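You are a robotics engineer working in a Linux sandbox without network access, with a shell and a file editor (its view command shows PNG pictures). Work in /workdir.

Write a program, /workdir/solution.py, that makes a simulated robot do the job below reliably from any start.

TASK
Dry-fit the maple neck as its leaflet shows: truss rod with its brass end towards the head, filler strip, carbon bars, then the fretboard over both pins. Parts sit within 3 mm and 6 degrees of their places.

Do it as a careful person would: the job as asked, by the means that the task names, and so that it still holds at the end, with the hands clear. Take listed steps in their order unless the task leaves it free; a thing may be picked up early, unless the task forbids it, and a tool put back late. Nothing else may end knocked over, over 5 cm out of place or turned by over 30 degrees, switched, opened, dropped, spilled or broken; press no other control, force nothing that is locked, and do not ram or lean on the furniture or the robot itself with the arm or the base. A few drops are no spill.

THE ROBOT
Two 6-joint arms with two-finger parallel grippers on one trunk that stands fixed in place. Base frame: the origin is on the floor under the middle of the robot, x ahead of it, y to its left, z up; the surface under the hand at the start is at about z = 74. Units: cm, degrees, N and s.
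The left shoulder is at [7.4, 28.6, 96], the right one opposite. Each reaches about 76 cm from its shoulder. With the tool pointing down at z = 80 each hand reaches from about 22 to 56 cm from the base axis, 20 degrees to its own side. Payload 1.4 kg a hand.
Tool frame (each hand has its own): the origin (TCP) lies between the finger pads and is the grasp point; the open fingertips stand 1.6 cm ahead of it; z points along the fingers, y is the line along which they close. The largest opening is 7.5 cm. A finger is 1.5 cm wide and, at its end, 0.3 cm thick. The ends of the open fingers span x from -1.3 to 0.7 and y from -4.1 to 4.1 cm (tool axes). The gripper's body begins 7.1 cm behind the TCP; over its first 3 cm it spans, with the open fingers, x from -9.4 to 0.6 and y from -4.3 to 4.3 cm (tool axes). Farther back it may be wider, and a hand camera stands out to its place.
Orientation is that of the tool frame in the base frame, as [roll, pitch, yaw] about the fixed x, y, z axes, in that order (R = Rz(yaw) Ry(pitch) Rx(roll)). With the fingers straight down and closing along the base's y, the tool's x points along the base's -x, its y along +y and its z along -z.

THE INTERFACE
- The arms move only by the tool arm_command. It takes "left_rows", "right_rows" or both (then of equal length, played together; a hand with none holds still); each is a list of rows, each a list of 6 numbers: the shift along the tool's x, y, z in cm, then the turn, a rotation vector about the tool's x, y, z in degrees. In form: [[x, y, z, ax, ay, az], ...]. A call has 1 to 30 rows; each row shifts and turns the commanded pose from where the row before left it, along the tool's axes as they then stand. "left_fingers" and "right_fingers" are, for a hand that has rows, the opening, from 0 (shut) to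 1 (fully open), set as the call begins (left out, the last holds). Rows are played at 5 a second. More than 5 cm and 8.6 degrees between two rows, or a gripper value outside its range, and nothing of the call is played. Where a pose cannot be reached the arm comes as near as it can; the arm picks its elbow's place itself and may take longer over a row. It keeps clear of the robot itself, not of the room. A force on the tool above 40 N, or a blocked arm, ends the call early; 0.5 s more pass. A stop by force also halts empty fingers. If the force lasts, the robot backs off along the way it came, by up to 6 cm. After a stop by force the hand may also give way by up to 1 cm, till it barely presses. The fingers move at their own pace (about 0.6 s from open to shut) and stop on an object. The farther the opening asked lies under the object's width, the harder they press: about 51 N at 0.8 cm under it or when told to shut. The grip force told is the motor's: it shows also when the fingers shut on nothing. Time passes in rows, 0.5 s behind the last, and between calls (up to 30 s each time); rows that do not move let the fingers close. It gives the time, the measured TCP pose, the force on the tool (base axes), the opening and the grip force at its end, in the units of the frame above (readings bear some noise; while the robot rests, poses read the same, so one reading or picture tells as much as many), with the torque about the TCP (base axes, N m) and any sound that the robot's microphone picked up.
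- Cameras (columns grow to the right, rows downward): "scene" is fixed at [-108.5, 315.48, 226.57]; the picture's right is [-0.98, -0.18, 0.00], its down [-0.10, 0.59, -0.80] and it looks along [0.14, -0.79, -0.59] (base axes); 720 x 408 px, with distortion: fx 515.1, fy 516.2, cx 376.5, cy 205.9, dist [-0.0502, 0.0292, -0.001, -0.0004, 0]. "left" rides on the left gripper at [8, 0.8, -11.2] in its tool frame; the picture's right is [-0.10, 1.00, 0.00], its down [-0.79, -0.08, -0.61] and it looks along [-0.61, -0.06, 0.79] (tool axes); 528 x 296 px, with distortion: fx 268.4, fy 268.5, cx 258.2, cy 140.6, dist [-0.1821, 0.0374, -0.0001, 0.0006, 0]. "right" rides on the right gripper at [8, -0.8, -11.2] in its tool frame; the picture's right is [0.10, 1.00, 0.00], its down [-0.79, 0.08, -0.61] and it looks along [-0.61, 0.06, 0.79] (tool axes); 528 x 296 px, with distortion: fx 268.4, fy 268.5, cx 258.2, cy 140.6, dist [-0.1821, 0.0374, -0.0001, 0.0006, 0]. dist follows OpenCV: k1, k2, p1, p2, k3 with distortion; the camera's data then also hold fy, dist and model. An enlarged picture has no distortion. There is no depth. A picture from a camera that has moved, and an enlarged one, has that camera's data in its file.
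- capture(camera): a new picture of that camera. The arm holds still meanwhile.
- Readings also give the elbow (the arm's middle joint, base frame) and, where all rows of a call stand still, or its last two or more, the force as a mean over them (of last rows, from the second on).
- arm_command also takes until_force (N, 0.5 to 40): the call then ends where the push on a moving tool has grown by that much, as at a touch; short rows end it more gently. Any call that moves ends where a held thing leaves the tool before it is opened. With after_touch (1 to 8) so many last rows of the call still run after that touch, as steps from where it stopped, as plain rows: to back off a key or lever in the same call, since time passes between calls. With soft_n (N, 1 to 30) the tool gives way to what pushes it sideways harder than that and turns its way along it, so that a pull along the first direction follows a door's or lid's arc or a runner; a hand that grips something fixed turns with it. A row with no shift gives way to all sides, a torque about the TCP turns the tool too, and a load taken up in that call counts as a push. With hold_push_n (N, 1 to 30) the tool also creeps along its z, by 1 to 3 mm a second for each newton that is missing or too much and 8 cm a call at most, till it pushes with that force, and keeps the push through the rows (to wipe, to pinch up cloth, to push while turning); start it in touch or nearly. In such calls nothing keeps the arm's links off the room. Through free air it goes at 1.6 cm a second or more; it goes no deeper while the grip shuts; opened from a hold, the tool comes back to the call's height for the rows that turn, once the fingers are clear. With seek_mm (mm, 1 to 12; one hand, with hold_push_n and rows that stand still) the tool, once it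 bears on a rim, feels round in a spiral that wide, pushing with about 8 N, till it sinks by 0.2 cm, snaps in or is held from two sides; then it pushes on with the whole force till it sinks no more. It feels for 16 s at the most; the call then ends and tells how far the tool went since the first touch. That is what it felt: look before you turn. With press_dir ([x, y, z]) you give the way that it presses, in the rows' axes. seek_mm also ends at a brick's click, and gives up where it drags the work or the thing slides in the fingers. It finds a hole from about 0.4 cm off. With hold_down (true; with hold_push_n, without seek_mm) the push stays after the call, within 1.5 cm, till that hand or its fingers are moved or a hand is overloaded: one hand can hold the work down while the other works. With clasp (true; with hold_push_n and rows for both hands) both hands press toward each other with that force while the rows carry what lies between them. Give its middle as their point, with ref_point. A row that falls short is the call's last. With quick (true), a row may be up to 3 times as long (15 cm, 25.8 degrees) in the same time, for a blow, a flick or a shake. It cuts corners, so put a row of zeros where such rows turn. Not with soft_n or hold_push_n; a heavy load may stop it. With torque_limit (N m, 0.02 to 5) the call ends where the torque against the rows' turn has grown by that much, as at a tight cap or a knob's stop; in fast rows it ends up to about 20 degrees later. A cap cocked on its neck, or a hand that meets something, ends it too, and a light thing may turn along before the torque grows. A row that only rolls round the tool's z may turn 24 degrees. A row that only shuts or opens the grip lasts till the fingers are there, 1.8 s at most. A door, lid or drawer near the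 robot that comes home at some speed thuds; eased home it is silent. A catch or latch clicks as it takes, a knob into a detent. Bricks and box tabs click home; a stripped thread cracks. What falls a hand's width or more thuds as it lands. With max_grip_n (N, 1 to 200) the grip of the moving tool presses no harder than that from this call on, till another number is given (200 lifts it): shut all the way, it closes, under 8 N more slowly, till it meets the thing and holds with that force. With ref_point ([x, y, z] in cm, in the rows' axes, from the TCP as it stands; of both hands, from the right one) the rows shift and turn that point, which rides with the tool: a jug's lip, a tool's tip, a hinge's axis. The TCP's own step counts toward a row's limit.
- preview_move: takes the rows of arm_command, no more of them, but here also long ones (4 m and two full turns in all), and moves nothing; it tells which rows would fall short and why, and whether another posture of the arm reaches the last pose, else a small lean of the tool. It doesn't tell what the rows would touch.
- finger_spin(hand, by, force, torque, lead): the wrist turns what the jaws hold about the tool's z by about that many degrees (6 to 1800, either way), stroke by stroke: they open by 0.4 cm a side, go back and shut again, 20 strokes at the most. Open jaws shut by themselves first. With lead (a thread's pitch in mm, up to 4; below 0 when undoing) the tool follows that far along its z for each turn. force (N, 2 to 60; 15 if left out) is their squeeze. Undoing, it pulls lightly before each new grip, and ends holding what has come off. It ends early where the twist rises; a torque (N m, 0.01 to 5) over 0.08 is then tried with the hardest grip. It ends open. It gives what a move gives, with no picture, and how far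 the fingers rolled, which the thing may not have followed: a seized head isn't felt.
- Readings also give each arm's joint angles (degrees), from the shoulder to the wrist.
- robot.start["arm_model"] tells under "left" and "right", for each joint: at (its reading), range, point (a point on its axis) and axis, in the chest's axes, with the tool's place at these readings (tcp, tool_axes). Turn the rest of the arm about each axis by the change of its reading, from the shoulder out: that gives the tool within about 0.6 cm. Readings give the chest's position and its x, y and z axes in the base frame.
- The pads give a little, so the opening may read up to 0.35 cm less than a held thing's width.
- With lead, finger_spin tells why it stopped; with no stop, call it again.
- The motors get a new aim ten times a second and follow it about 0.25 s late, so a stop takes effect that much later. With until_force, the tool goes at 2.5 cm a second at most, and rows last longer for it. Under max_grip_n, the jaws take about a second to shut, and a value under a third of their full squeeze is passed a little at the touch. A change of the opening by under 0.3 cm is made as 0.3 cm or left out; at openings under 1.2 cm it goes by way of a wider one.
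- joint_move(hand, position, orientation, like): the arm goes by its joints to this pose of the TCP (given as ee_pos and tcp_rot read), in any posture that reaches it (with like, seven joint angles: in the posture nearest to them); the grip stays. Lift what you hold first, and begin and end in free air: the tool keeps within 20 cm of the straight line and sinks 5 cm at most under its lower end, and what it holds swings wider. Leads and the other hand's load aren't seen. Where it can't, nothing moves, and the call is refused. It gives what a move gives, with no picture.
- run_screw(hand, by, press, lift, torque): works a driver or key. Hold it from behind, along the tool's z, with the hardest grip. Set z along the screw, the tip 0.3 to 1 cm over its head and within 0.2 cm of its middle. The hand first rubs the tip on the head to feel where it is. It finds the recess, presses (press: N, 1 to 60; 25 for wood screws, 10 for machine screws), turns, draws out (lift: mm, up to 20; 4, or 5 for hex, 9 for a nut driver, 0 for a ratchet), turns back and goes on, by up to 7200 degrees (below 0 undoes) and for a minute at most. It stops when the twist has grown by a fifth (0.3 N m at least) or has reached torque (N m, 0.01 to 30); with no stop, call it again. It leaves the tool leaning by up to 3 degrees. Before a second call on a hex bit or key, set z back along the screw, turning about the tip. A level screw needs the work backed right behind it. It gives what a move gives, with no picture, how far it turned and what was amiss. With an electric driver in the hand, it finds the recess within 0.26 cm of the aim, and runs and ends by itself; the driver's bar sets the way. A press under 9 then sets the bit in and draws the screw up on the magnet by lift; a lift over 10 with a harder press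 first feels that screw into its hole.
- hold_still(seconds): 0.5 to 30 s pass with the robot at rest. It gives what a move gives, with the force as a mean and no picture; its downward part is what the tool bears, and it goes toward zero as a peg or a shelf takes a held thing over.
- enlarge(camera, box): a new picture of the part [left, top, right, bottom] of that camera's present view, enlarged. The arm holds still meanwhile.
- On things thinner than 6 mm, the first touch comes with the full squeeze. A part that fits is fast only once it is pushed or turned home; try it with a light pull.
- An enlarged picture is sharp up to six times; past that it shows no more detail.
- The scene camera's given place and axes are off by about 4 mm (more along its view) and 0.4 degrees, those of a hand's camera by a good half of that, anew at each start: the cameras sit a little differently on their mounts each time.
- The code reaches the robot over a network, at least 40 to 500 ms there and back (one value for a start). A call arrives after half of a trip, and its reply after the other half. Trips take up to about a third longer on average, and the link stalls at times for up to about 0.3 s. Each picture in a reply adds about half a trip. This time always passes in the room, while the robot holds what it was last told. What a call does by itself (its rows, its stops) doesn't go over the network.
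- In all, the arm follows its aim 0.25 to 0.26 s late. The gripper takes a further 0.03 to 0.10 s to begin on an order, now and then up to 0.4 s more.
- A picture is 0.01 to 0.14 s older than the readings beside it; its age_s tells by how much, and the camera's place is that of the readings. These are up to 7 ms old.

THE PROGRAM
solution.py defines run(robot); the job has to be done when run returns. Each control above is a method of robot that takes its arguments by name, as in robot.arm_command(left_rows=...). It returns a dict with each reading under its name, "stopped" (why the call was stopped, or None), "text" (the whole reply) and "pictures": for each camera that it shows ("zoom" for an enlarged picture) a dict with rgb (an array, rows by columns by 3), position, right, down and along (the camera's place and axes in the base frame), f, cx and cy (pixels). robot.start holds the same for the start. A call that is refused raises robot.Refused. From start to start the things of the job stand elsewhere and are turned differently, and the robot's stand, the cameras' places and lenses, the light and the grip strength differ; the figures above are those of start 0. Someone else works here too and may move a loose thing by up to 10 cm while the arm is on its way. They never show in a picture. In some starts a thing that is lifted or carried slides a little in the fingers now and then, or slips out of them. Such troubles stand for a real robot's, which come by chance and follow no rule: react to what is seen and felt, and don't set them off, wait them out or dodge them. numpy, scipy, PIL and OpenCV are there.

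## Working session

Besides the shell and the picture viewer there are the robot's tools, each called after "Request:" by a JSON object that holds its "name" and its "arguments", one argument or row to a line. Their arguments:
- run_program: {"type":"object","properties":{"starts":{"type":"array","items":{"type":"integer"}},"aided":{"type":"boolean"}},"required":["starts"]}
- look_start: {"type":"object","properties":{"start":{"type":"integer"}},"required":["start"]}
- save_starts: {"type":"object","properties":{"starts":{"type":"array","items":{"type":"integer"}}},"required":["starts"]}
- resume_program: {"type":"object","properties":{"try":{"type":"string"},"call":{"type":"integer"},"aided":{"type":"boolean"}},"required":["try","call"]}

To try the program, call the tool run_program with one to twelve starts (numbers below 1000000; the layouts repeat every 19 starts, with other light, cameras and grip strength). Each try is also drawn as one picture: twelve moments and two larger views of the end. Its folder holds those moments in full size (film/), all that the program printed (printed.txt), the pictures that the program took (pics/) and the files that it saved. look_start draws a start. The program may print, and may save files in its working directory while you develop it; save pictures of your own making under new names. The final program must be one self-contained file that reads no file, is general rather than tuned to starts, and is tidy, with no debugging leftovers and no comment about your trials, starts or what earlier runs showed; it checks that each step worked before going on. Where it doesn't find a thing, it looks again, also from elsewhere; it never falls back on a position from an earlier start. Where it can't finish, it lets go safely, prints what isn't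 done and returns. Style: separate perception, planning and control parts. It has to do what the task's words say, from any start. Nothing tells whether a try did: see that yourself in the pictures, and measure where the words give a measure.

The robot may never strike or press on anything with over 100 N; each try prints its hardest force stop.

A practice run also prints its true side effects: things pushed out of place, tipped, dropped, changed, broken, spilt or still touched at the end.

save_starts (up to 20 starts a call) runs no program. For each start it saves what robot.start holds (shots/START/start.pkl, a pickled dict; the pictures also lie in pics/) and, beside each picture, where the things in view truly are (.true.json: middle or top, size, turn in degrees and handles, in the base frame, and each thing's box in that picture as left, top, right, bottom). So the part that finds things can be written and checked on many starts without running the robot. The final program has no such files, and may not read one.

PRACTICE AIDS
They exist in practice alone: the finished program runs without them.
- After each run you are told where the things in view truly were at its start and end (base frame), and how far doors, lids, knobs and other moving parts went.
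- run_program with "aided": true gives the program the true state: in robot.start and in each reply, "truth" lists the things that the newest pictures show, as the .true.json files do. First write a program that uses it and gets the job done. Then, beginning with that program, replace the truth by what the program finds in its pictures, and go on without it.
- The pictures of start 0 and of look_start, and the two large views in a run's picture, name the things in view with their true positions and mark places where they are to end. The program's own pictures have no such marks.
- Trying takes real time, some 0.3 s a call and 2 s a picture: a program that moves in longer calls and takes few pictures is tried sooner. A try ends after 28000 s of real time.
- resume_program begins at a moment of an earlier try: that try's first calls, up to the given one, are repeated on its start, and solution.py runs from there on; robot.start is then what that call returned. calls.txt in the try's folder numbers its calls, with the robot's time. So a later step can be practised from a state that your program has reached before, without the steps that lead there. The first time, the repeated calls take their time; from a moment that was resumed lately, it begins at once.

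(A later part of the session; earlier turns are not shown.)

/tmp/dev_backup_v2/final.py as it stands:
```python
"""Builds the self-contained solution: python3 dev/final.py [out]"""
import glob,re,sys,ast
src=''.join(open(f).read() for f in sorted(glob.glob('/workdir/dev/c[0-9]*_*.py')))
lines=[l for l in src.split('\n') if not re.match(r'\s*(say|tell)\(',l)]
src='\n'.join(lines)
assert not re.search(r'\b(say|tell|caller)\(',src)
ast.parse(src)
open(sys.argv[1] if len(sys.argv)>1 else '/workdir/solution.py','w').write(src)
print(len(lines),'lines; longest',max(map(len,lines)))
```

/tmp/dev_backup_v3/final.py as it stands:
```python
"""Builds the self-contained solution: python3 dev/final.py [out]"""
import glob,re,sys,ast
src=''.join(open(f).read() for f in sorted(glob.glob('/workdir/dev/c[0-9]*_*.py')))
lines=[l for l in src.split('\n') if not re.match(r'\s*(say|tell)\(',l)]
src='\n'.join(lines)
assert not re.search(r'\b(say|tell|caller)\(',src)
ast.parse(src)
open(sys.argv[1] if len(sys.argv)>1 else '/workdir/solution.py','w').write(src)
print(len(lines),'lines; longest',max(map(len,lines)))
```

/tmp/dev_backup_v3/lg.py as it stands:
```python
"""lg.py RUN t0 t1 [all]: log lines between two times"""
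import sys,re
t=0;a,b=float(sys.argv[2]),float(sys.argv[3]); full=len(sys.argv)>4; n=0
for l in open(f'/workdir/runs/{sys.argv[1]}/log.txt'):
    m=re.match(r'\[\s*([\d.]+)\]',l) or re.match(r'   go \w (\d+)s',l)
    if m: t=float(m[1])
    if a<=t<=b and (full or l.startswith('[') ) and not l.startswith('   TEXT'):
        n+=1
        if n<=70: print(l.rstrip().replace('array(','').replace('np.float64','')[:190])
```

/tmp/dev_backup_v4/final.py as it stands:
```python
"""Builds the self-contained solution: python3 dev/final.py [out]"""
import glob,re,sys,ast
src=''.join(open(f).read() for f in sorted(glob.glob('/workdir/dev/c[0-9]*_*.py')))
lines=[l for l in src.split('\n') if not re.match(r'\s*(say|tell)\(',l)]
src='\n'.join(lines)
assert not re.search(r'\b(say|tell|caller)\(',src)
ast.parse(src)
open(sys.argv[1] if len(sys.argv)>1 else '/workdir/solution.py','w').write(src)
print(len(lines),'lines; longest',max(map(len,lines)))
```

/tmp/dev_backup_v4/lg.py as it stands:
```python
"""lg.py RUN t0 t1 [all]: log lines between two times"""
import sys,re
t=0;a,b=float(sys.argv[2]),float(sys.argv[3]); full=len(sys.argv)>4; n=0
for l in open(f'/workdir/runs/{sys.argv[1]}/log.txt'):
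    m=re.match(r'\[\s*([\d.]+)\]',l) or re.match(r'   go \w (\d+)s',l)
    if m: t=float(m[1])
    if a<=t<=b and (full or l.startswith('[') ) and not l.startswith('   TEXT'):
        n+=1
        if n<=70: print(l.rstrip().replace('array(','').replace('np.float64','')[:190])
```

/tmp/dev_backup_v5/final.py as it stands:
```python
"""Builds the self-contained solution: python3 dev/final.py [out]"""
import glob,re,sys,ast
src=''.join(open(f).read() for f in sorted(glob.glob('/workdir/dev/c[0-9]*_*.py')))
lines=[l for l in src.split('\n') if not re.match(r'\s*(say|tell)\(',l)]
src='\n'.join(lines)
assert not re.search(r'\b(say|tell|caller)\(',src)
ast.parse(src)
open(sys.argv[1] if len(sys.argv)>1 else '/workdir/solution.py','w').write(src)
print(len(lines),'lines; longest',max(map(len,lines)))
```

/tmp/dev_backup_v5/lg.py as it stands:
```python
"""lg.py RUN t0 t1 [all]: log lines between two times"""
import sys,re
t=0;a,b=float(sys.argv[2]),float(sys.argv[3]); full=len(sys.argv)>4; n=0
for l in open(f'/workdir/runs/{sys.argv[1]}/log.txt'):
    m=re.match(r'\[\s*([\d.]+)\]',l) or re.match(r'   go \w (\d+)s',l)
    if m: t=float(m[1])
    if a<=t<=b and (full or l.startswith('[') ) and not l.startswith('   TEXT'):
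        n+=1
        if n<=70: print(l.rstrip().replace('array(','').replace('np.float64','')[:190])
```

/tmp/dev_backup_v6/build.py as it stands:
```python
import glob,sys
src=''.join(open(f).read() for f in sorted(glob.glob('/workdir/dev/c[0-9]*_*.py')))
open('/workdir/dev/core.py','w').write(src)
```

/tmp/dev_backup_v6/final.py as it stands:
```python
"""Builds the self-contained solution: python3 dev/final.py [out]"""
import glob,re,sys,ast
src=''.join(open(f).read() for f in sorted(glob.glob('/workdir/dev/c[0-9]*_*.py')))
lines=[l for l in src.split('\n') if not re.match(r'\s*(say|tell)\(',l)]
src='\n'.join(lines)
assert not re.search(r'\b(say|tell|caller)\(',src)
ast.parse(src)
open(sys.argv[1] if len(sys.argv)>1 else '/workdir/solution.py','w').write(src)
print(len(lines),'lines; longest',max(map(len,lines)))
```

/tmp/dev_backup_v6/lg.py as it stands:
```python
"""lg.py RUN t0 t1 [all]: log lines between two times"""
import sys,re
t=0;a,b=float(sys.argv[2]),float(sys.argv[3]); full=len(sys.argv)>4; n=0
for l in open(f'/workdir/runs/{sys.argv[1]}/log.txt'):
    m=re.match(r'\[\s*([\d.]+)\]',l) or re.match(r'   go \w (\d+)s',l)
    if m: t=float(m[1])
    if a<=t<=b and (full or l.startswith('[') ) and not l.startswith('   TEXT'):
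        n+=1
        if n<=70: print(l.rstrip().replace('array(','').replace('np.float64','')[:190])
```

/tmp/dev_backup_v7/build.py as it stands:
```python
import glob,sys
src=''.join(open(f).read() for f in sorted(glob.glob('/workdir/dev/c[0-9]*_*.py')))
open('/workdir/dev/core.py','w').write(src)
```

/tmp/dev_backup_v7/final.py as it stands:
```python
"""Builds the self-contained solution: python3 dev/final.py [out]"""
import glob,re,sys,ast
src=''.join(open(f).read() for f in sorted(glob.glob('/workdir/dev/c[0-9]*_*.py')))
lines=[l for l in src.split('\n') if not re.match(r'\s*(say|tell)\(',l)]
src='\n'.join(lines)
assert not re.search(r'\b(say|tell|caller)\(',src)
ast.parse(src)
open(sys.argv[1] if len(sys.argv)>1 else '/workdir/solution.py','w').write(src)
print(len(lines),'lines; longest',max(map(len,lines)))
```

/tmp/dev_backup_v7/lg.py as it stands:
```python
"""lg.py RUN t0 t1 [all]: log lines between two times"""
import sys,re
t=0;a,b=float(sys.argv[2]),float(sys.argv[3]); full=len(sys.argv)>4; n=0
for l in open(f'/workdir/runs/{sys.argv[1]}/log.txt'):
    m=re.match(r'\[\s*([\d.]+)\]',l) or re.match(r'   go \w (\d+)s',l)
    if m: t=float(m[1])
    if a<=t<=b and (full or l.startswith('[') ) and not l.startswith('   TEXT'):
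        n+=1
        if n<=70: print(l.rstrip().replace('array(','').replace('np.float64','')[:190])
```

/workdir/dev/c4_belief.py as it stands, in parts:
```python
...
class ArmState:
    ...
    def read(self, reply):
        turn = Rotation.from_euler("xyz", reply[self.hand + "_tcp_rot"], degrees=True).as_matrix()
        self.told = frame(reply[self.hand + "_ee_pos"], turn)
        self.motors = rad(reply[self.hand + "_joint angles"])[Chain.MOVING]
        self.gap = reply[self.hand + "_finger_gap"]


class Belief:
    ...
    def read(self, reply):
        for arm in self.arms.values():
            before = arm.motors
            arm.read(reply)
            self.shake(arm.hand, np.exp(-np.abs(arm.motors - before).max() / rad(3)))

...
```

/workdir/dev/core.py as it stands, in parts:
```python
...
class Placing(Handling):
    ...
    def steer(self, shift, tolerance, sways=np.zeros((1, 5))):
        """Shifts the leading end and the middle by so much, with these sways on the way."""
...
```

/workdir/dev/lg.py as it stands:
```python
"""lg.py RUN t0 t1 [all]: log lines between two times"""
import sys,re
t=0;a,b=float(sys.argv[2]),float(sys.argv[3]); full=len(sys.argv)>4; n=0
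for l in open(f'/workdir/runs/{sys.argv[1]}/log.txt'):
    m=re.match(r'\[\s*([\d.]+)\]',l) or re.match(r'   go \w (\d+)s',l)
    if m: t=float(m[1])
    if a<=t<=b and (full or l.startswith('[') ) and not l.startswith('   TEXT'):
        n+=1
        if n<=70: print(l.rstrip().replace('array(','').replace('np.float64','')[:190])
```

```bash
cd /workdir; for r in 069_start0 069_start4 069_start23; do echo == $r; grep -E '^\[' runs/$r/log.txt | grep -E 'examined|thickness|TROUBLE|attitudes|LAY' | cut -c1-100 | head -40; done; python3 dev/lg.py 069_start23 200 240 all | cut -c1-170
```

```text
== 069_start0
[ 31.1] thickness 0.63
[106.8] thickness 0.58
[201.6] thickness 0.51
[270.1] TROUBLE the left arm was held back
[312.3] thickness 0.49
[337.5] TROUBLE the fingertips reach below the second carbon bar
[340.2] LAY DOWN
[359.4]    attitudes [ 4.  10.4]
[374.4]    attitudes [39.9 17.3]
[385.8]    attitudes [36.2 -6.1]
[402.3] TROUBLE the second carbon bar is no longer where it was
[438.5]    attitudes [33.6]
[444.8] examined [3, 3] False [33.69 -9.95 75.89] 61
[451.9]    attitudes [39.2  7.9]
[476.0] TROUBLE the fingers did not get to the second carbon bar
[510.7]    attitudes [32.3]
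[517.0] examined [3, 3] False [34.05 -9.8  75.88] 59
[523.9]    attitudes [42.  12.5]
[537.2] thickness 0.49
[599.4] thickness 5.32
[667.4] thickness 5.32
== 069_start4
[ 37.7] thickness 0.61
[ 88.5] TROUBLE the truss rod did not go into its channel
[188.2] TROUBLE the truss rod did not go into its channel
[295.0] thickness 0.60
[301.9] TROUBLE the left arm did not finish a move: stopped in row 3 (left hand): the held thing lef
[347.2]    attitudes [29.3]
[355.2] examined [3, 3] False [34.59 -7.93 75.84] 1
[380.9] thickness 0.60
[450.3] thickness 0.49
[476.4] TROUBLE the fingertips reach below the first carbon bar
[479.1] LAY DOWN
[502.1]    attitudes [32.7 13.1]
[512.2] thickness 0.49
[579.1] thickness 0.49
[604.7] TROUBLE the fingertips reach below the second carbon bar
[607.4] LAY DOWN
[629.6]    attitudes [32.5  9.5]
[639.7] thickness 0.49
[704.7] thickness 5.32
[762.0] thickness 5.32
== 069_start23
[ 49.4] thickness 0.63
[ 75.9] TROUBLE the fingertips reach below the truss rod
[ 79.5] LAY DOWN
[103.5]    attitudes [45.8 29.1]
[114.3] thickness 0.63
[204.6] thickness 0.59
[313.1] TROUBLE the filler strip does not show in the fingers
[412.7] TROUBLE the left arm did not finish a move: out of reach
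[417.6] TROUBLE the left arm did not finish a move: out of reach
[422.8] TROUBLE the left arm did not finish a move: out of reach
[425.2] LAY DOWN
[464.6] TROUBLE the filler strip is no longer where it was
[515.4]    attitudes [18.]
[520.0] examined [1, 1] False [53.88 -8.05 77.23] 4
[556.0]    attitudes [29.6]
[560.4] examined [3, 3] False [50.49 -7.29 77.24] 4
[604.0] TROUBLE the fingers did not get to the filler strip
[652.0]    attitudes [24.]
[656.2] examined [1, 3] False [50.76 -7.34 77.14] 4
[685.1] thickness 0.59
[839.4] thickness 0.51
[871.7] TROUBLE the fingertips reach below the first carbon bar
[875.4] LAY DOWN
[900.6]    attitudes [32.7  8.1]
[911.7] thickness 0.51
[990.4] thickness 0.51
[1015.6] TROUBLE the fingertips reach below the second carbon bar
[1019.1] LAY DOWN
[1043.3]    attitudes [34.3  8.5]
[1054.5] thickness 0.51
[1132.5] thickness 5.33
   go l 202s #133 [35.2 -9.4 78. ] dq [-0.  -0.  -0.5  0.2 -0.2 -0. ] eq [ 0.  -0.1 -0.2 -0.1 -0.   0. ] e [ 0.07 -0.16  0.12] F [0.7, -1.1, 2.2] gap 2.85
   pic 79 l z2.2 fill 65/1.00
[202.3] grasp miss [ 0.13 -0.06  0.07]
[204.6] thickness 0.59
   pic 80 l z2.2 fill 56/1.00
[204.6] TIP filler strip -7
   go l 209s #138 [35.4 -9.3 77.8] dq [ -0.6   9.1 -17.6  15.3  -1.7  -0.4] eq [-0.   0.2 -0.4  0.2 -0.2 -0.2] e [-0.01 -0.05  0.03] F [-3.7, 6.7, 0.1] gap 1.47
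   go l 214s #140 [34.9 -9.1 83.4] dq [  0.5 -13.7  12.2  -5.4   1.9   0.5] eq [ 0.1  0.9 -0.5  0.7  0.1  0.2] e [-0.18  0.17 -0.54] F [3.7, -5.5, -0.3] gap 0.46
   pic 81 l z2.2 fill 57/1.00
   pic 82 r z1.0 fill 81/0.70/0.63 fill 78/0.72/0.74 |stri [-0.01 -0.07 -0.19] [-0.03 -0.52 -0.08]
   pic 83 l z1.0 neck 186/0.93 fill 23/1.00
   pic 84 r z4.4 fill 129/0.71/0.11 fill 110/0.90/1.00 |stri [-1.34 -0.    0.  ] [-0.11  0.11 -0.02]
[214.4] see [3, 2, 3]
[214.4] filler strip sunk 0.9 in hand 0.46 [1.4  0.01 0.06] [ 0.09 -0.42  0.05]
   go l 220s #145 [39.6 15.3 84.4] dq [-28.2 -28.7  45.7 -18.   -6.1 -32.8] eq [-0.   0.4 -0.4  0.5 -0.1 -0.1] e [-0.07  0.02 -0.11] F [3.7, -3.0, -0.2] gap 0.48
   go r 226s #146 [49.3 -1.4 88.4] dq [ 37.7  45.7 -48.9 -16.4   7.6  35.6] eq [-0.1 -0.4  0.8 -0.1  0.1  0.1] e [-0.18 -0.26 -0.08] F [-4.4, -3.2, -0.8] gap 7.5
   pic 85 r z1.0 neck 272/0.99 fill 80/0.58/0.20
   pic 86 l z1.0 neck 124/1.00 fill 23/0.16
   pic 87 r z3.2 neck 284/1.00 fill 115/0.42/0.34
[225.7] see [0, 0, 0]
   pic 88 l z1.0 neck 126/1.00
   pic 89 r z1.0 neck 265/0.99 fill 45/0.51/0.80 fill 39/0.40/0.35 fill 71/0.67/0.61 fill 67/0.76/0.79 fill 71/0.76/0.72 fill 61/0.67/0.61 fill 60/0.72/0.59
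[225.7] tilts [ 2. -1.  7. 10. 10.  7.  3.  5. -0. -2. -6. -5.  1.]
   pic 90 r z1.0 neck 267/0.99 fill 70/0.73/0.68 fill 68/0.72/0.70 |stri [0.72 0.01 0.1 ] [-0.03  1.37 -0.38]
   pic 91 l z1.0 neck 125/1.00 fill 23/0.61 |stri [-0.11  0.13 -0.05] [0.   0.08 0.21]
   pic 92 r z3.1 neck 86/1.00 fill 113/0.78/0.22 fill 98/0.79/0.29
[225.7] see [3, 2, 1]
[225.7] TILT [ 0.18 -0.56 -0.16] False
   go l 234s #155 [39.4 15.1 80.8] dq [ 0.2  3.7  3.7 -7.7  0.1  0.1] eq [ 0.2 -0.1  0.2  0.1  0.1  0.2] e [-0.17 -0.02 -0.02] F [0.7, 0.1, 2.0] gap 0.48
   pic 93 l z2.2 neck 287/1.00 fill 57/0.98
   pic 94 r z2.5 neck 422/0.97 fill 143/0.76/0.19 fill 159/0.71/0.20 |stri [ 0.03 -0.03 -0.39] [-0.03  1.16 -0.02]
[234.1] hover se [ 0.41  0.07  0.62  0.41  0.02  0.59  0.41 -0.02  0.55]
   go l 238s #158 [39.5 15.1 81.3] dq [-0.2 -1.2  0.8 -0.6 -0.3  0. ] eq [-0.   0.2 -0.5  0.4 -0.1 -0.2] e [ 0.15 -0.05  0.09] F [0.1, 0.8, 1.5] gap 0.48
   pic 95 l z2.2 neck 270/1.00 fill 56/0.99
   pic 96 r z2.5 neck 409/0.99 fill 141/0.56/0.06
   pic 97 r z1.0 neck 209/0.99 fill 79/0.76/0.12 fill 92/0.90/1.00 |stri [2.9  0.01 0.01] [ 0.07  0.96 -0.34]
   pic 98 l z1.0 neck 118/1.00 fill 21/1.00
   pic 99 r z2.9 neck 317/1.00 fill 144/0.76/0.96
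[237.8] see [3, 2, 3]
   pic 100 l z2.2 neck 263/1.00 fill 57/1.00
   pic 101 r z2.3 neck 365/0.97 fill 158/0.78/0.95
[237.8] hover sW [ 3.42  0.19  1.17  3.42  0.06  1.11  3.42 -0.06  1.06]
```

```bash
cd /workdir; python3 dev/final.py; wc -l solution.py; awk 'length>120' solution.py | wc -l; grep -nE 'say\(|tell\(|caller|open\(|pickle|truth|TODO|start[0-9]|trial' solution.py; python3 -m pyflakes solution.py 2>&1 | head; python3 -c "import ast;ast.parse(open('solution.py').read())"; head -40 solution.py; diff dev/final_v3.txt solution.py | wc -l; cp solution.py dev/final_v4.txt; rm -rf /tmp/dev_backup_v8; cp -r dev /tmp/dev_backup_v8
```

```text
2701 lines; longest 120
2700 solution.py
0
python3.13: No module named pyflakes
import contextlib
import itertools

import cv2
import numpy as np
from scipy.spatial import ConvexHull
from scipy.spatial.transform import Rotation

rad = np.radians
HANDS = ("left", "right")
X_AXIS, Y_AXIS, Z_AXIS = np.eye(3)


# ======================================================================================
# Geometry (cm and radians; poses are 4 x 4 matrices, twists are (shift, turn))
# ======================================================================================

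CROSS = np.array([np.cross(np.eye(3), axis) for axis in np.eye(3)]).reshape(3, 9)


def skew(v):
    return (v @ CROSS).reshape(3, 3)


def rotation(vector):
    vector = np.asarray(vector, float)
    angle = np.linalg.norm(vector, axis=-1)[..., None, None]
    k = (vector @ CROSS).reshape(*vector.shape[:-1], 3, 3) / (angle + 1e-30)
    return np.eye(3) + np.sin(angle) * k + (1 - np.cos(angle)) * k @ k


def turn_of(matrix):
    return Rotation.from_matrix(matrix[..., :3, :3]).as_rotvec()


def pose_of(matrix, shift):
    pose = np.zeros((*np.broadcast_shapes(np.shape(matrix)[:-2], np.shape(shift)[:-1]), 4, 4))
    pose[..., :3, :3], pose[..., :3, 3], pose[..., 3, 3] = matrix, shift, 1
    return pose

159
```

```bash
cd /workdir; cat dev/final.py; head -20 dev/c1_geom.py; head -20 dev/final_v3.txt; diff dev/final_v3.txt solution.py
```

```text
"""Builds the self-contained solution: python3 dev/final.py [out]"""
import glob,re,sys,ast
src=''.join(open(f).read() for f in sorted(glob.glob('/workdir/dev/c[0-9]*_*.py')))
lines=[l for l in src.split('\n') if not re.match(r'\s*(say|tell)\(',l)]
src='\n'.join(lines)
assert not re.search(r'\b(say|tell|caller)\(',src)
ast.parse(src)
open(sys.argv[1] if len(sys.argv)>1 else '/workdir/solution.py','w').write(src)
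print(len(lines),'lines; longest',max(map(len,lines)))
import contextlib
import itertools

import cv2
import numpy as np
from scipy.spatial import ConvexHull
from scipy.spatial.transform import Rotation

rad = np.radians
HANDS = ("left", "right")
X_AXIS, Y_AXIS, Z_AXIS = np.eye(3)


# ======================================================================================
# Geometry (cm and radians; poses are 4 x 4 matrices, twists are (shift, turn))
# ======================================================================================

CROSS = np.array([np.cross(np.eye(3), axis) for axis in np.eye(3)]).reshape(3, 9)


import contextlib
import itertools

import cv2
import numpy as np
from scipy.spatial import ConvexHull
from scipy.spatial.transform import Rotation

rad = np.radians
HANDS = ("left", "right")
X_AXIS, Y_AXIS, Z_AXIS = np.eye(3)


# ======================================================================================
# Geometry (cm and radians; poses are 4 x 4 matrices, twists are (shift, turn))
# ======================================================================================

CROSS = np.array([np.cross(np.eye(3), axis) for axis in np.eye(3)]).reshape(3, 9)


561c561
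<         self.source = None                 # the pose of its holder's tool as that took it up from where it lay
---
>         self.source = None                 # its pose and its holder's as it was taken up from where it lay
754,758c754,759
<     def recall(self, hand, pictures):
<         """Goes through pictures that the hand took since the last move, making each its last picture."""
<         for picture in filter(None, pictures):
<             self.arms[hand].picture = picture
<             yield
---
>     def recall(self, shots):
>         """Goes through shots (hand, picture) since the last move. Makes each its hand's last, and gives that hand."""
>         for hand, picture in shots:
>             if picture is not None:
>                 self.arms[hand].picture = picture
>                 yield hand
1482a1484,1487
> class BadGrip(Trouble):
>     """A part cannot be set in its place the way it is held."""
> 
> 
1880c1885,1886
<             shots = [belief.arms[hand].picture, self.driver.enlarge(hand, apply(middle, part.end_patch(end, 10)))]
---
>             shots = [(hand, belief.arms[hand].picture),
>                      (hand, self.driver.enlarge(hand, apply(middle, part.end_patch(end, 10))))]
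1882,1883c1888,1889
<                 self.choose_attitude(part, ways, hand, shots)
<             verdicts.append([belief.observe(hand, part, 0.6) for _ in belief.recall(hand, shots)][-1])
---
>                 self.choose_attitude(part, ways, shots)
>             verdicts.append([belief.observe(hand, part, 0.6) for hand in belief.recall(shots)][-1])
1886,1887c1892,1893
<     def choose_attitude(self, part, ways, hand, shots):
<         """Puts the part down in the one of these ways that fits the hand's pictures best."""
---
>     def choose_attitude(self, part, ways, shots):
>         """Puts the part down in the one of these ways that fits the shots best."""
1898c1904
<             for _ in belief.recall(hand, shots):
---
>             for hand in belief.recall(shots):
1900c1906
<             matches = [belief.match(hand, part) for _ in belief.recall(hand, shots)]
---
>             matches = [belief.match(hand, part) for hand in belief.recall(shots)]
1903a1910,1936
>     def choose_side(self, strip, watcher, end):
>         """A strip that has fallen may be upright or on its side. Both cameras together tell which."""
>         belief, pose, shots = self.belief, self.belief.pose(strip), []
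>         for hand, at in ((watcher, None), (other(watcher), None), (watcher, apply(pose, strip.end_patch(end, 8)))):
>             self.look(hand, at=at)
>             shots.append((hand, belief.arms[hand].picture))
>         overturned, anchor, before = strip.overturned, strip.anchor, belief.saved()
>         middle = belief.pose(strip) @ frame(-strip.height / 2 * Z_AXIS)
>         self.choose_attitude(strip, [(False, middle), (True, middle)], shots)
>         if strip.overturned == overturned:
>             strip.anchor = anchor
>             belief.restore(before)
> 
>     def choose_tilt(self, part):
>         """A held part may have tipped between the pads. Gives it the tilt that fits new pictures best."""
>         for hand in HANDS:
>             self.look(hand)
>         belief, anchor, before = self.belief, part.anchor, self.belief.saved()
> 
>         def tilt(angle):
>             belief.restore(before)
>             part.anchor = turned_about(TIP_Z * Z_AXIS, rotation(angle * Y_AXIS)) @ anchor
>             belief.loosen(part, (0.8, 0.05, 0.3, 1, 2.5, 0.5))
>             return sum(samples.evidence for samples in filter(None, [belief.match(hand, part) for hand in HANDS]))
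> 
>         tilt(max(rad(np.arange(-24, 25, 4)), key=tilt))
> 
2010a2044,2053
>     def measure_hold(self, doubt):
>         """Measures how the part lies in the fingers, also if it has tipped there."""
>         self.belief.loosen(self.part, doubt)
>         anchor, before = self.part.anchor, self.belief.saved()
>         if not self.look_closely():
>             self.scout.choose_tilt(self.part)
>             if not self.look_closely():
>                 self.part.anchor = anchor
>                 self.belief.restore(before)
> 
2028a2072,2073
>         if part.disturbed and part.kind in ("rod", "bar"):
>             self.scout.choose_side(part, self.watcher, self.end)
2147c2192
<         """Picks the part up. Tells False, and leaves it, if it turns out to lie the other way round."""
---
>         """Picks the part up. Tells False, and leaves it, if it turns out to lie another way round."""
2148a2194
>         overturned = part.overturned
2149a2196,2197
>         if part.overturned != overturned:
>             return False
2166c2214
<         part.source = belief.tool(hand)
---
>         part.source, lowest = (belief.pose(part), belief.tool(hand)), self.lowest()
2172c2220,2223
<         self.look_closely()
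---
>         self.measure_hold(np.zeros(6))
>         sunk = lowest + 6 - self.lowest()
>         if sunk > 3.5:  # one end hangs low
>             driver.lift(hand, sunk)
2174a2226,2228
>     def lowest(self):
>         return apply(self.belief.pose(self.part), self.part.axis())[:, 2].min()
> 
2307,2308c2361
<         self.belief.loosen(self.part, (0.3, 0.02, 0.05, 0.5, 1.0, 0.2))
<         self.look_closely()
---
>         self.measure_hold((0.3, 0.02, 0.05, 0.5, 1.0, 0.2))
2348,2349c2401,2403
<         on_neck = self.slanted((0, 0.7, 0.3, 0.7, 0.3)) @ inverse(self.belief.local(self.part))
<         for tool in [on_neck] if self.part.source is None else [self.part.source, on_neck]:
---
>         grip, source = inverse(self.belief.local(self.part)), self.part.source
>         on_neck = self.slanted((0, 0.7, 0.3, 0.7, 0.3)) @ grip
>         for tool in [source[0] @ grip, source[1], on_neck] if source else [on_neck]:
2354a2409
>         self.part.disturbed = True
2362a2418,2419
>             if self.tips_below() > -0.04:
>                 raise BadGrip(f"the fingertips reach below the {self.part.name}")
2509c2566,2567
<     ATTEMPTS = 18
---
>     ATTEMPTS = 18  # for each part
>     SETBACKS = 4   # after so many troubles with one grip the part is laid down and taken anew
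2537c2595
<         for _ in range(2):
---
>         for _ in range(3):
2546c2604
<         raise Trouble(f"it does not show which way the {part.name} points")
---
>         raise Trouble(f"it does not show which way round the {part.name} lies")
2590c2648
<             if self.belief.tool(hand)[2, 3] < TABLE_Z + NECK_HEIGHT + 5:
---
>             if self.belief.tool(hand)[2, 3] < TABLE_Z + NECK_HEIGHT + (9 if part.holder == hand else 5):
2606a2665
>         setbacks = 0  # troubles in a row with the part still in the fingers
2608a2668,2670
>                 if setbacks >= self.SETBACKS:
>                     placing, setbacks = None, 0
>                     Placing(self.scout, part).lay_down()
2616c2678
<                 placing = None
---
>                 placing, setbacks = None, 0
2619a2682
>                 setbacks = 0 if part.holder is None else self.SETBACKS if isinstance(trouble, BadGrip) else setbacks + 1
```

```bash
cd /workdir; python3 - <<'EOF'
p='dev/c1_geom.py'; s=open(p).read()
doc='''"""Dry-fits a guitar neck: truss rod, filler strip, two carbon bars, then the fretboard over its pins.

The arms' readings are too coarse for the channels, so the hands' cameras steer. The edges of the neck and the parts
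are matched in the pictures, and one estimate holds their poses together with the arms' errors. One hand handles a
part while the other watches it, and each part is checked in its place before the next one is fetched.
"""
'''
if not s.startswith('"""'): open(p,'w').write(doc+s)
EOF
python3 dev/build.py; python3 dev/final.py; grep -n '^# [A-Z]' solution.py | cut -c1-110; cp solution.py dev/final_v4.txt; rm -rf /tmp/dev_backup_v8; cp -r dev /tmp/dev_backup_v8
```

```text
2707 lines; longest 120
21:# Geometry (cm and radians; poses are 4 x 4 matrices, twists are (shift, turn))
212:# Models of the things. The neck, the board and each strip have their own frame:
231:# How the colour (red, green, blue) changes across an edge, toward its left.
373:# Perception 1: fitting a shape's edges to a picture
546:# Perception 2: one estimate (a Kalman filter) of the arms' errors and the things' poses
549:# What a picture shows of a thing: nothing; long edges, but no end where one should be; long edges only; a
844:# Perception 3: finding the things in a view from above, made from the pictures
1005:# Perception 4: how a fallen part lies
1095:# Planning: postures, routes, viewpoints and grips
1479:# Control: moving the arms and taking pictures
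1656:# Looking round: where the neck and the parts are
2013:# The job: one hand works on a part while the other hand's camera watches one of its ends
```

Request:
{"name": "run_program", "arguments": {
  "starts": [312,313,314,315,316,317,318,319,320,321,322,323]
}}

```text
start 312: the program ran to its end; ended at 637 s after 426 calls; force stops 0; side effects: none; picture: runs/070_start312/film.png
truly, at the start (base frame, cm): truss rod middle [41.7, -13.0, 75.7], turned -93.0 degrees; mahogany filler strip middle [35.7, -12.6, 75.5], turned -93.0 degrees; carbon bar middle [38.7, -12.9, 75.7], turned -93.0 degrees; carbon bar middle [44.7, -14.0, 75.7], turned -93.0 degrees; slotted fretboard middle [65.1, -10.8, 75.5], turned -88.0 degrees; strip rest middle [40.2, -12.5, 74.7], turned -93.0 degrees; tuner bushing middle [36.5, 35.5, 75.6], turned -5.0 degrees; tuner bushing middle [36.5, 38.7, 75.6], turned -22.0 degrees; fretboard rest middle [65.1, -10.8, 74.6], turned -88.0 degrees
truly, at the end (base frame, cm): slotted fretboard middle [54.0, 0.0, 77.7], turned -90.0 degrees; bushing block middle [36.5, 43.5, 74.8], turned -90.0 degrees; strip rest middle [39.5, -12.5, 74.7], turned -93.0 degrees

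start 313: the program ran to its end; ended at 684 s after 428 calls; force stops 0; side effects: none; picture: runs/070_start313/film.png
truly, at the start (base frame, cm): truss rod middle [40.9, 3.7, 75.7], turned -87.0 degrees; mahogany filler strip middle [34.9, 3.4, 75.5], turned -87.0 degrees; carbon bar middle [37.9, 3.5, 75.7], turned -87.0 degrees; carbon bar middle [44.0, 3.0, 75.7], turned -87.0 degrees; slotted fretboard middle [64.7, 0.8, 75.5], turned -91.0 degrees; strip rest middle [39.4, 4.0, 74.7], turned -87.0 degrees; tuner bushing middle [36.5, 35.5, 75.6], turned -5.0 degrees; tuner bushing middle [36.5, 38.7, 75.6], turned -22.0 degrees; tuner bushing middle [36.5, 41.9, 75.6], turned -39.0 degrees; bushing block middle [36.5, 43.5, 74.8], turned -90.0 degrees; tuner bushing middle [36.5, 45.1, 75.6], turned -56.0 degrees; slotted bone nut middle [41.8, 43.5, 74.5], turned -86.0 degrees; fretboard rest middle [64.7, 0.8, 74.6], turned -91.0 degrees; tuner bushing middle [36.5, 48.3, 75.6], turned -73.0 degrees; tuner bushing middle [36.5, 51.5, 75.6], turned -90.0 degrees
truly, at the end (base frame, cm): slotted fretboard middle [54.0, 0.0, 77.7], turned -90.0 degrees; bushing block middle [36.5, 43.5, 74.8], turned -90.0 degrees; strip rest middle [38.9, 4.0, 74.7], turned -87.0 degrees; gold tuner middle [38.6, 58.5, 76.0], turned -90.0 degrees; gold tuner middle [38.6, 64.4, 76.0], turned -95.0 degrees

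start 314: the program ran to its end; ended at 491 s after 309 calls; force stops 0; side effects: none; picture: runs/070_start314/film.png
truly, at the start (base frame, cm): truss rod middle [31.8, -23.0, 75.7], turned -95.0 degrees; mahogany filler strip middle [25.8, -22.5, 75.5], turned -95.0 degrees; carbon bar middle [28.8, -22.9, 75.7], turned -95.0 degrees; carbon bar middle [34.7, -24.1, 75.7], turned -95.0 degrees; slotted fretboard middle [56.1, -12.9, 75.5], turned -88.0 degrees; strip rest middle [30.3, -22.6, 74.7], turned -95.0 degrees; tuner bushing middle [26.5, 20.5, 75.6], turned -5.0 degrees; tuner bushing middle [26.5, 23.7, 75.6], turned -22.0 degrees; tuner bushing middle [26.5, 26.9, 75.6], turned -39.0 degrees; bushing block middle [26.5, 28.5, 74.8], turned -90.0 degrees; slotted bone nut middle [31.8, 28.5, 74.5], turned -86.0 degrees; tuner bushing middle [26.5, 30.1, 75.6], turned -56.0 degrees; fretboard rest middle [56.1, -12.9, 74.6], turned -88.0 degrees; tuner bushing middle [26.5, 33.3, 75.6], turned -73.0 degrees; tuner bushing middle [26.5, 36.5, 75.6], turned -90.0 degrees
truly, at the end (base frame, cm): slotted fretboard middle [44.0, -15.0, 77.7], turned -90.0 degrees; bushing block middle [26.5, 28.5, 74.8], turned -90.0 degrees; strip rest middle [30.4, -22.6, 74.7], turned -94.0 degrees; gold tuner middle [28.6, 43.5, 76.0], turned -90.0 degrees; gold tuner middle [28.6, 49.4, 76.0], turned -95.0 degrees; gold tuner middle [28.6, 54.8, 76.0], turned -78.0 degrees; neck rest middle [54.0, 47.7, 75.0], turned -90.0 degrees; fretted mahogany neck middle [54.0, 48.5, 77.3], turned -90.0 degrees; fretboard rest middle [56.1, -12.9, 74.6], turned -87.0 degrees; gold tuner middle [28.6, 60.8, 76.0], turned -87.0 degrees

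start 315: the program ran to its end; ended at 461 s after 431 calls; force stops 0; side effects: none; picture: runs/070_start315/film.png
truly, at the start (base frame, cm): truss rod middle [35.1, 2.3, 75.7], turned -91.0 degrees; mahogany filler strip middle [29.1, 2.4, 75.5], turned -91.0 degrees; carbon bar middle [32.1, 2.3, 75.7], turned -91.0 degrees; carbon bar middle [38.1, 1.4, 75.7], turned -91.0 degrees; slotted fretboard middle [60.6, -7.2, 75.5], turned -88.0 degrees; strip rest middle [33.6, 2.7, 74.7], turned -91.0 degrees; tuner bushing middle [31.5, 35.5, 75.6], turned -5.0 degrees; fretboard rest middle [60.6, -7.2, 74.6], turned -88.0 degrees; tuner bushing middle [31.5, 38.7, 75.6], turned -22.0 degrees; tuner bushing middle [31.5, 41.9, 75.6], turned -39.0 degrees; bushing block middle [31.5, 43.5, 74.8], turned -90.0 degrees; tuner bushing middle [31.5, 45.1, 75.6], turned -56.0 degrees; slotted bone nut middle [36.8, 43.5, 74.5], turned -86.0 degrees
truly, at the end (base frame, cm): truss rod middle [49.0, -1.1, 76.3], turned -90.0 degrees; slotted fretboard middle [49.0, 0.0, 77.7], turned -90.0 degrees; bushing block middle [31.5, 43.5, 74.8], turned -90.0 degrees; strip rest middle [33.0, 2.7, 74.7], turned -91.0 degrees; fretboard rest middle [60.6, -7.2, 74.6], turned -88.0 degrees

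start 316: the program ran to its end; ended at 434 s after 337 calls; force stops 0; side effects: none; picture: runs/070_start316/film.png
truly, at the start (base frame, cm): truss rod middle [30.3, -17.3, 75.7], turned -91.0 degrees; mahogany filler strip middle [24.3, -17.1, 75.5], turned -91.0 degrees; carbon bar middle [27.3, -17.3, 75.7], turned -91.0 degrees; carbon bar middle [33.3, -18.2, 75.7], turned -91.0 degrees; slotted fretboard middle [55.8, -10.9, 75.5], turned -89.0 degrees; strip rest middle [28.8, -16.9, 74.7], turned -91.0 degrees; tuner bushing middle [26.5, 25.5, 75.6], turned -5.0 degrees; fretboard rest middle [55.8, -10.9, 74.6], turned -89.0 degrees; tuner bushing middle [26.5, 28.7, 75.6], turned -22.0 degrees; tuner bushing middle [26.5, 31.9, 75.6], turned -39.0 degrees; bushing block middle [26.5, 33.5, 74.8], turned -90.0 degrees; slotted bone nut middle [31.8, 33.5, 74.5], turned -86.0 degrees; tuner bushing middle [26.5, 35.1, 75.6], turned -56.0 degrees
truly, at the end (base frame, cm): slotted fretboard middle [44.0, -10.0, 77.7], turned -90.0 degrees; bushing block middle [26.5, 33.5, 74.8], turned -90.0 degrees; strip rest middle [28.8, -16.9, 74.7], turned -91.0 degrees; gold tuner middle [28.6, 48.5, 76.0], turned -90.0 degrees; gold tuner middle [28.6, 54.4, 76.0], turned -95.0 degrees; gold tuner middle [28.7, 59.8, 76.0], turned -78.0 degrees; fretboard rest middle [55.8, -10.9, 74.6], turned -89.0 degrees; neck rest middle [54.0, 52.6, 75.0], turned -90.0 degrees; fretted mahogany neck middle [54.0, 53.4, 77.3], turned -90.0 degrees; gold tuner middle [28.6, 65.8, 76.0], turned -87.0 degrees

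start 317: the program ran to its end; ended at 449 s after 353 calls; force stops 0; side effects: none; picture: runs/070_start317/film.png
truly, at the start (base frame, cm): truss rod middle [36.8, 0.3, 75.7], turned -89.0 degrees; mahogany filler strip middle [30.8, 0.3, 75.5], turned -89.0 degrees; carbon bar middle [33.8, 0.2, 75.7], turned -89.0 degrees; carbon bar middle [39.9, -0.6, 75.7], turned -89.0 degrees; slotted fretboard middle [61.4, -9.4, 75.5], turned -92.0 degrees; strip rest middle [35.3, 0.6, 74.7], turned -89.0 degrees; tuner bushing middle [31.5, 30.5, 75.6], turned -5.0 degrees; tuner bushing middle [31.5, 33.7, 75.6], turned -22.0 degrees; tuner bushing middle [31.5, 36.9, 75.6], turned -39.0 degrees; bushing block middle [31.5, 38.5, 74.8], turned -90.0 degrees; tuner bushing middle [31.5, 40.1, 75.6], turned -56.0 degrees; slotted bone nut middle [36.8, 38.5, 74.5], turned -86.0 degrees; tuner bushing middle [31.5, 43.3, 75.6], turned -73.0 degrees; fretboard rest middle [61.4, -9.4, 74.6], turned -92.0 degrees; tuner bushing middle [31.5, 46.5, 75.6], turned -90.0 degrees
truly, at the end (base frame, cm): slotted fretboard middle [49.0, -5.1, 77.7], turned -90.0 degrees; bushing block middle [31.5, 38.5, 74.8], turned -90.0 degrees; strip rest middle [34.3, 0.4, 74.7], turned -88.0 degrees; fretboard rest middle [61.3, -9.4, 74.6], turned -92.0 degrees

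start 318: the program ran to its end; ended at 368 s after 334 calls; force stops 0; side effects: none; picture: runs/070_start318/film.png
truly, at the start (base frame, cm): truss rod middle [30.5, -7.9, 75.7], turned -97.0 degrees; mahogany filler strip middle [24.6, -7.1, 75.5], turned -97.0 degrees; carbon bar middle [27.6, -7.6, 75.7], turned -97.0 degrees; carbon bar middle [33.4, -9.2, 75.7], turned -97.0 degrees; slotted fretboard middle [56.1, -4.4, 75.5], turned -90.0 degrees; strip rest middle [29.1, -7.4, 74.7], turned -97.0 degrees; tuner bushing middle [26.5, 30.5, 75.6], turned -5.0 degrees; fretboard rest middle [56.1, -4.4, 74.6], turned -90.0 degrees; tuner bushing middle [26.5, 33.7, 75.6], turned -22.0 degrees; tuner bushing middle [26.5, 36.9, 75.6], turned -39.0 degrees; neck leaflet middle [72.3, -11.2, 87.3], turned -92.0 degrees; bushing block middle [26.5, 38.5, 74.8], turned -90.0 degrees; slotted bone nut middle [31.8, 38.5, 74.5], turned -86.0 degrees; tuner bushing middle [26.5, 40.1, 75.6], turned -56.0 degrees
truly, at the end (base frame, cm): slotted fretboard middle [44.0, -5.0, 77.7], turned -90.0 degrees; bushing block middle [26.5, 38.5, 74.8], turned -90.0 degrees; strip rest middle [29.0, -7.4, 74.7], turned -97.0 degrees; fretboard rest middle [56.2, -4.4, 74.6], turned -90.0 degrees

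start 319: the program ran to its end; ended at 372 s after 310 calls; force stops 0; side effects: none; picture: runs/070_start319/film.png
truly, at the start (base frame, cm): truss rod middle [31.9, -14.9, 75.7], turned -86.0 degrees; mahogany filler strip middle [25.9, -15.3, 75.5], turned -86.0 degrees; carbon bar middle [28.9, -15.2, 75.7], turned -86.0 degrees; carbon bar middle [34.9, -15.6, 75.7], turned -86.0 degrees; slotted fretboard middle [54.6, -18.1, 75.5], turned -88.0 degrees; strip rest middle [30.4, -14.7, 74.7], turned -86.0 degrees; tuner bushing middle [26.5, 25.5, 75.6], turned -5.0 degrees; tuner bushing middle [26.5, 28.7, 75.6], turned -22.0 degrees; fretboard rest middle [54.6, -18.1, 74.6], turned -88.0 degrees; tuner bushing middle [26.5, 31.9, 75.6], turned -39.0 degrees; bushing block middle [26.5, 33.5, 74.8], turned -90.0 degrees; slotted bone nut middle [31.8, 33.5, 74.5], turned -86.0 degrees
truly, at the end (base frame, cm): slotted fretboard middle [44.0, -10.0, 77.7], turned -90.0 degrees; bushing block middle [26.5, 33.5, 74.8], turned -90.0 degrees; strip rest middle [30.3, -14.7, 74.7], turned -86.0 degrees; fretboard rest middle [54.6, -18.1, 74.6], turned -88.0 degrees; neck rest middle [54.0, 52.7, 75.0], turned -90.0 degrees; fretted mahogany neck middle [54.0, 53.5, 77.3], turned -90.0 degrees

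start 320: the program ran to its end; ended at 421 s after 335 calls; force stops 0; side effects: none; picture: runs/070_start320/film.png
truly, at the start (base frame, cm): truss rod middle [36.8, -11.9, 75.7], turned -93.0 degrees; mahogany filler strip middle [30.8, -11.5, 75.5], turned -93.0 degrees; carbon bar middle [33.8, -11.8, 75.7], turned -93.0 degrees; carbon bar middle [39.8, -13.0, 75.7], turned -93.0 degrees; slotted fretboard middle [60.1, -13.4, 75.5], turned -92.0 degrees; strip rest middle [35.3, -11.5, 74.7], turned -93.0 degrees; tuner bushing middle [31.5, 30.5, 75.6], turned -5.0 degrees; fretboard rest middle [60.1, -13.4, 74.6], turned -92.0 degrees; tuner bushing middle [31.5, 33.7, 75.6], turned -22.0 degrees; tuner bushing middle [31.5, 36.9, 75.6], turned -39.0 degrees; bushing block middle [31.5, 38.5, 74.8], turned -90.0 degrees; tuner bushing middle [31.5, 40.1, 75.6], turned -56.0 degrees; slotted bone nut middle [36.8, 38.5, 74.5], turned -86.0 degrees
truly, at the end (base frame, cm): truss rod middle [49.0, -6.1, 76.3], turned -90.0 degrees; slotted fretboard middle [49.0, -5.1, 77.7], turned -90.0 degrees; bushing block middle [31.5, 38.5, 74.8], turned -90.0 degrees; strip rest middle [35.2, -11.5, 74.7], turned -93.0 degrees; fretboard rest middle [60.0, -13.4, 74.6], turned -92.0 degrees

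start 321: the program ran to its end; ended at 797 s after 531 calls; force stops 0; side effects: none; picture: runs/070_start321/film.png
truly, at the start (base frame, cm): truss rod middle [41.5, -9.5, 75.7], turned -88.0 degrees; mahogany filler strip middle [35.5, -9.6, 75.5], turned -88.0 degrees; carbon bar middle [38.5, -9.6, 75.7], turned -88.0 degrees; carbon bar middle [44.5, -10.2, 75.7], turned -88.0 degrees; slotted fretboard middle [64.7, -0.4, 75.5], turned -90.0 degrees; strip rest middle [40.0, -9.2, 74.7], turned -88.0 degrees; tuner bushing middle [36.5, 35.5, 75.6], turned -5.0 degrees; tuner bushing middle [36.5, 38.7, 75.6], turned -22.0 degrees; tuner bushing middle [36.5, 41.9, 75.6], turned -39.0 degrees; fretboard rest middle [64.7, -0.4, 74.6], turned -90.0 degrees
truly, at the end (base frame, cm): slotted fretboard middle [54.0, 0.0, 77.7], turned -90.0 degrees; bushing block middle [36.5, 43.5, 74.8], turned -90.0 degrees; strip rest middle [39.3, -9.2, 74.7], turned -88.0 degrees

start 322: the program ran to its end; ended at 573 s after 477 calls; force stops 0; side effects: none; picture: runs/070_start322/film.png
truly, at the start (base frame, cm): truss rod middle [39.9, -10.4, 75.7], turned -86.0 degrees; mahogany filler strip middle [33.9, -10.8, 75.5], turned -86.0 degrees; carbon bar middle [36.9, -10.7, 75.7], turned -86.0 degrees; carbon bar middle [42.9, -11.0, 75.7], turned -86.0 degrees; slotted fretboard middle [65.9, -14.7, 75.5], turned -87.0 degrees; strip rest middle [38.3, -10.1, 74.7], turned -86.0 degrees; tuner bushing middle [36.5, 25.5, 75.6], turned -5.0 degrees; tuner bushing middle [36.5, 28.7, 75.6], turned -22.0 degrees; tuner bushing middle [36.5, 31.9, 75.6], turned -39.0 degrees; bushing block middle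 [36.5, 33.5, 74.8], turned -90.0 degrees; tuner bushing middle [36.5, 35.1, 75.6], turned -56.0 degrees; slotted bone nut middle [41.8, 33.5, 74.5], turned -86.0 degrees; tuner bushing middle [36.5, 38.3, 75.6], turned -73.0 degrees
truly, at the end (base frame, cm): slotted fretboard middle [54.0, -10.0, 77.7], turned -90.0 degrees; tuner bushing middle [36.5, 25.5, 75.6], turned -5.0 degrees; bushing block middle [36.5, 33.5, 74.8], turned -90.0 degrees; slotted bone nut middle [41.8, 33.5, 74.5], turned -86.0 degrees; strip rest middle [38.1, -10.2, 74.7], turned -86.0 degrees

start 323: the program ran to its end; ended at 329 s after 301 calls; force stops 0; side effects: none; picture: runs/070_start323/film.png
truly, at the start (base frame, cm): truss rod middle [30.7, -10.5, 75.7], turned -96.0 degrees; mahogany filler strip middle [24.7, -9.8, 75.5], turned -96.0 degrees; carbon bar middle [27.7, -10.3, 75.7], turned -96.0 degrees; carbon bar middle [33.6, -11.7, 75.7], turned -96.0 degrees; slotted fretboard middle [56.1, 0.8, 75.5], turned -87.0 degrees; strip rest middle [29.2, -10.0, 74.7], turned -96.0 degrees; fretboard rest middle [56.1, 0.8, 74.6], turned -87.0 degrees; tuner bushing middle [26.5, 35.5, 75.6], turned -5.0 degrees; tuner bushing middle [26.5, 38.7, 75.6], turned -22.0 degrees; tuner bushing middle [26.5, 41.9, 75.6], turned -39.0 degrees
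truly, at the end (base frame, cm): slotted fretboard middle [44.0, 0.0, 77.7], turned -90.0 degrees; bushing block middle [26.5, 43.5, 74.8], turned -90.0 degrees; strip rest middle [28.9, -10.0, 74.7], turned -96.0 degrees; gold tuner middle [28.6, 58.5, 76.0], turned -90.0 degrees; gold tuner middle [28.6, 64.4, 76.0], turned -95.0 degrees; fretboard rest middle [56.1, 0.7, 74.6], turned -87.0 degrees
```

```bash
cd /workdir; cat dev/ends.py; for d in runs/070_*/; do echo $d $(wc -c < $d/printed.txt) jm $(grep -c joint_move $d/calls.txt); done; python3 dev/ends.py 070 312 317 e1.png; python3 dev/ends.py 070 318 323 e2.png; head -5 runs/070_start312/calls.txt
```

```text
import sys,re,glob,cv2,numpy as np
rows=[]
for d in sorted(glob.glob(f'/workdir/runs/{sys.argv[1]}_start*'))[int(sys.argv[2]):int(sys.argv[3])]:
    L=[l.split() for l in open(d+'/calls.txt') if l[0].isdigit()]
    s=''.join({'arm_command':'a','capture':'c','enlarge':'e','joint_move':'J'}.get(l[3],'?') for l in L)
    P=[p for p in sorted(glob.glob(d+'/pics/*.png')) if '/000_' not in p]
    idx=[i for i,c in enumerate(s) if c in 'ce']; assert len(P)==len(idx),(len(P),len(idx)); pic=dict(zip(idx,P))
    rod=list(re.finditer('aaaca(ca)?ceace',s))[0]; bar=list(re.finditer('aaaaaceace',s))[-1]
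    ims=[]
    for m in (rod,bar):
        for i in range(m.start(),m.end()):
            if s[i]=='e':
                im=cv2.resize(cv2.imread(pic[i]),(480,270),interpolation=cv2.INTER_AREA); cv2.putText(im,f'{d[-3:]} #{i+1}',(4,18),0,.6,(0,255,255),2); ims.append(im)
    rows.append(np.hstack(ims))
cv2.imwrite('/workdir/v/'+sys.argv[4],np.vstack(rows))
runs/070_start312/ 0 jm 0
runs/070_start313/ 0 jm 2
runs/070_start314/ 0 jm 0
runs/070_start315/ 0 jm 0
runs/070_start316/ 0 jm 0
runs/070_start317/ 0 jm 0
runs/070_start318/ 0 jm 0
runs/070_start319/ 0 jm 0
runs/070_start320/ 0 jm 0
runs/070_start321/ 0 jm 2
runs/070_start322/ 0 jm 1
runs/070_start323/ 0 jm 0
1 2.4 s arm_command
2 2.9 s enlarge
3 3.5 s capture
4 6.2 s arm_command
5 6.6 s enlargeTraceback (most recent call last):
  File "/workdir/dev/ends.py", line 15, in <module>
    cv2.imwrite('/workdir/v/'+sys.argv[4],np.vstack(rows))
                                          ~~~~~~~~~^^^^^^
    return _nx.concatenate(arrs, 0, dtype=dtype, casting=casting)
           ~~~~~~~~~~~~~~~^^^^^^^^^^^^^^^^^^^^^^^^^^^^^^^^^^^^^^^
ValueError: need at least one array to concatenate
Traceback (most recent call last):
  File "/workdir/dev/ends.py", line 15, in <module>
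    cv2.imwrite('/workdir/v/'+sys.argv[4],np.vstack(rows))
                                          ~~~~~~~~~^^^^^^
ValueError: need at least one array to concatenate
```

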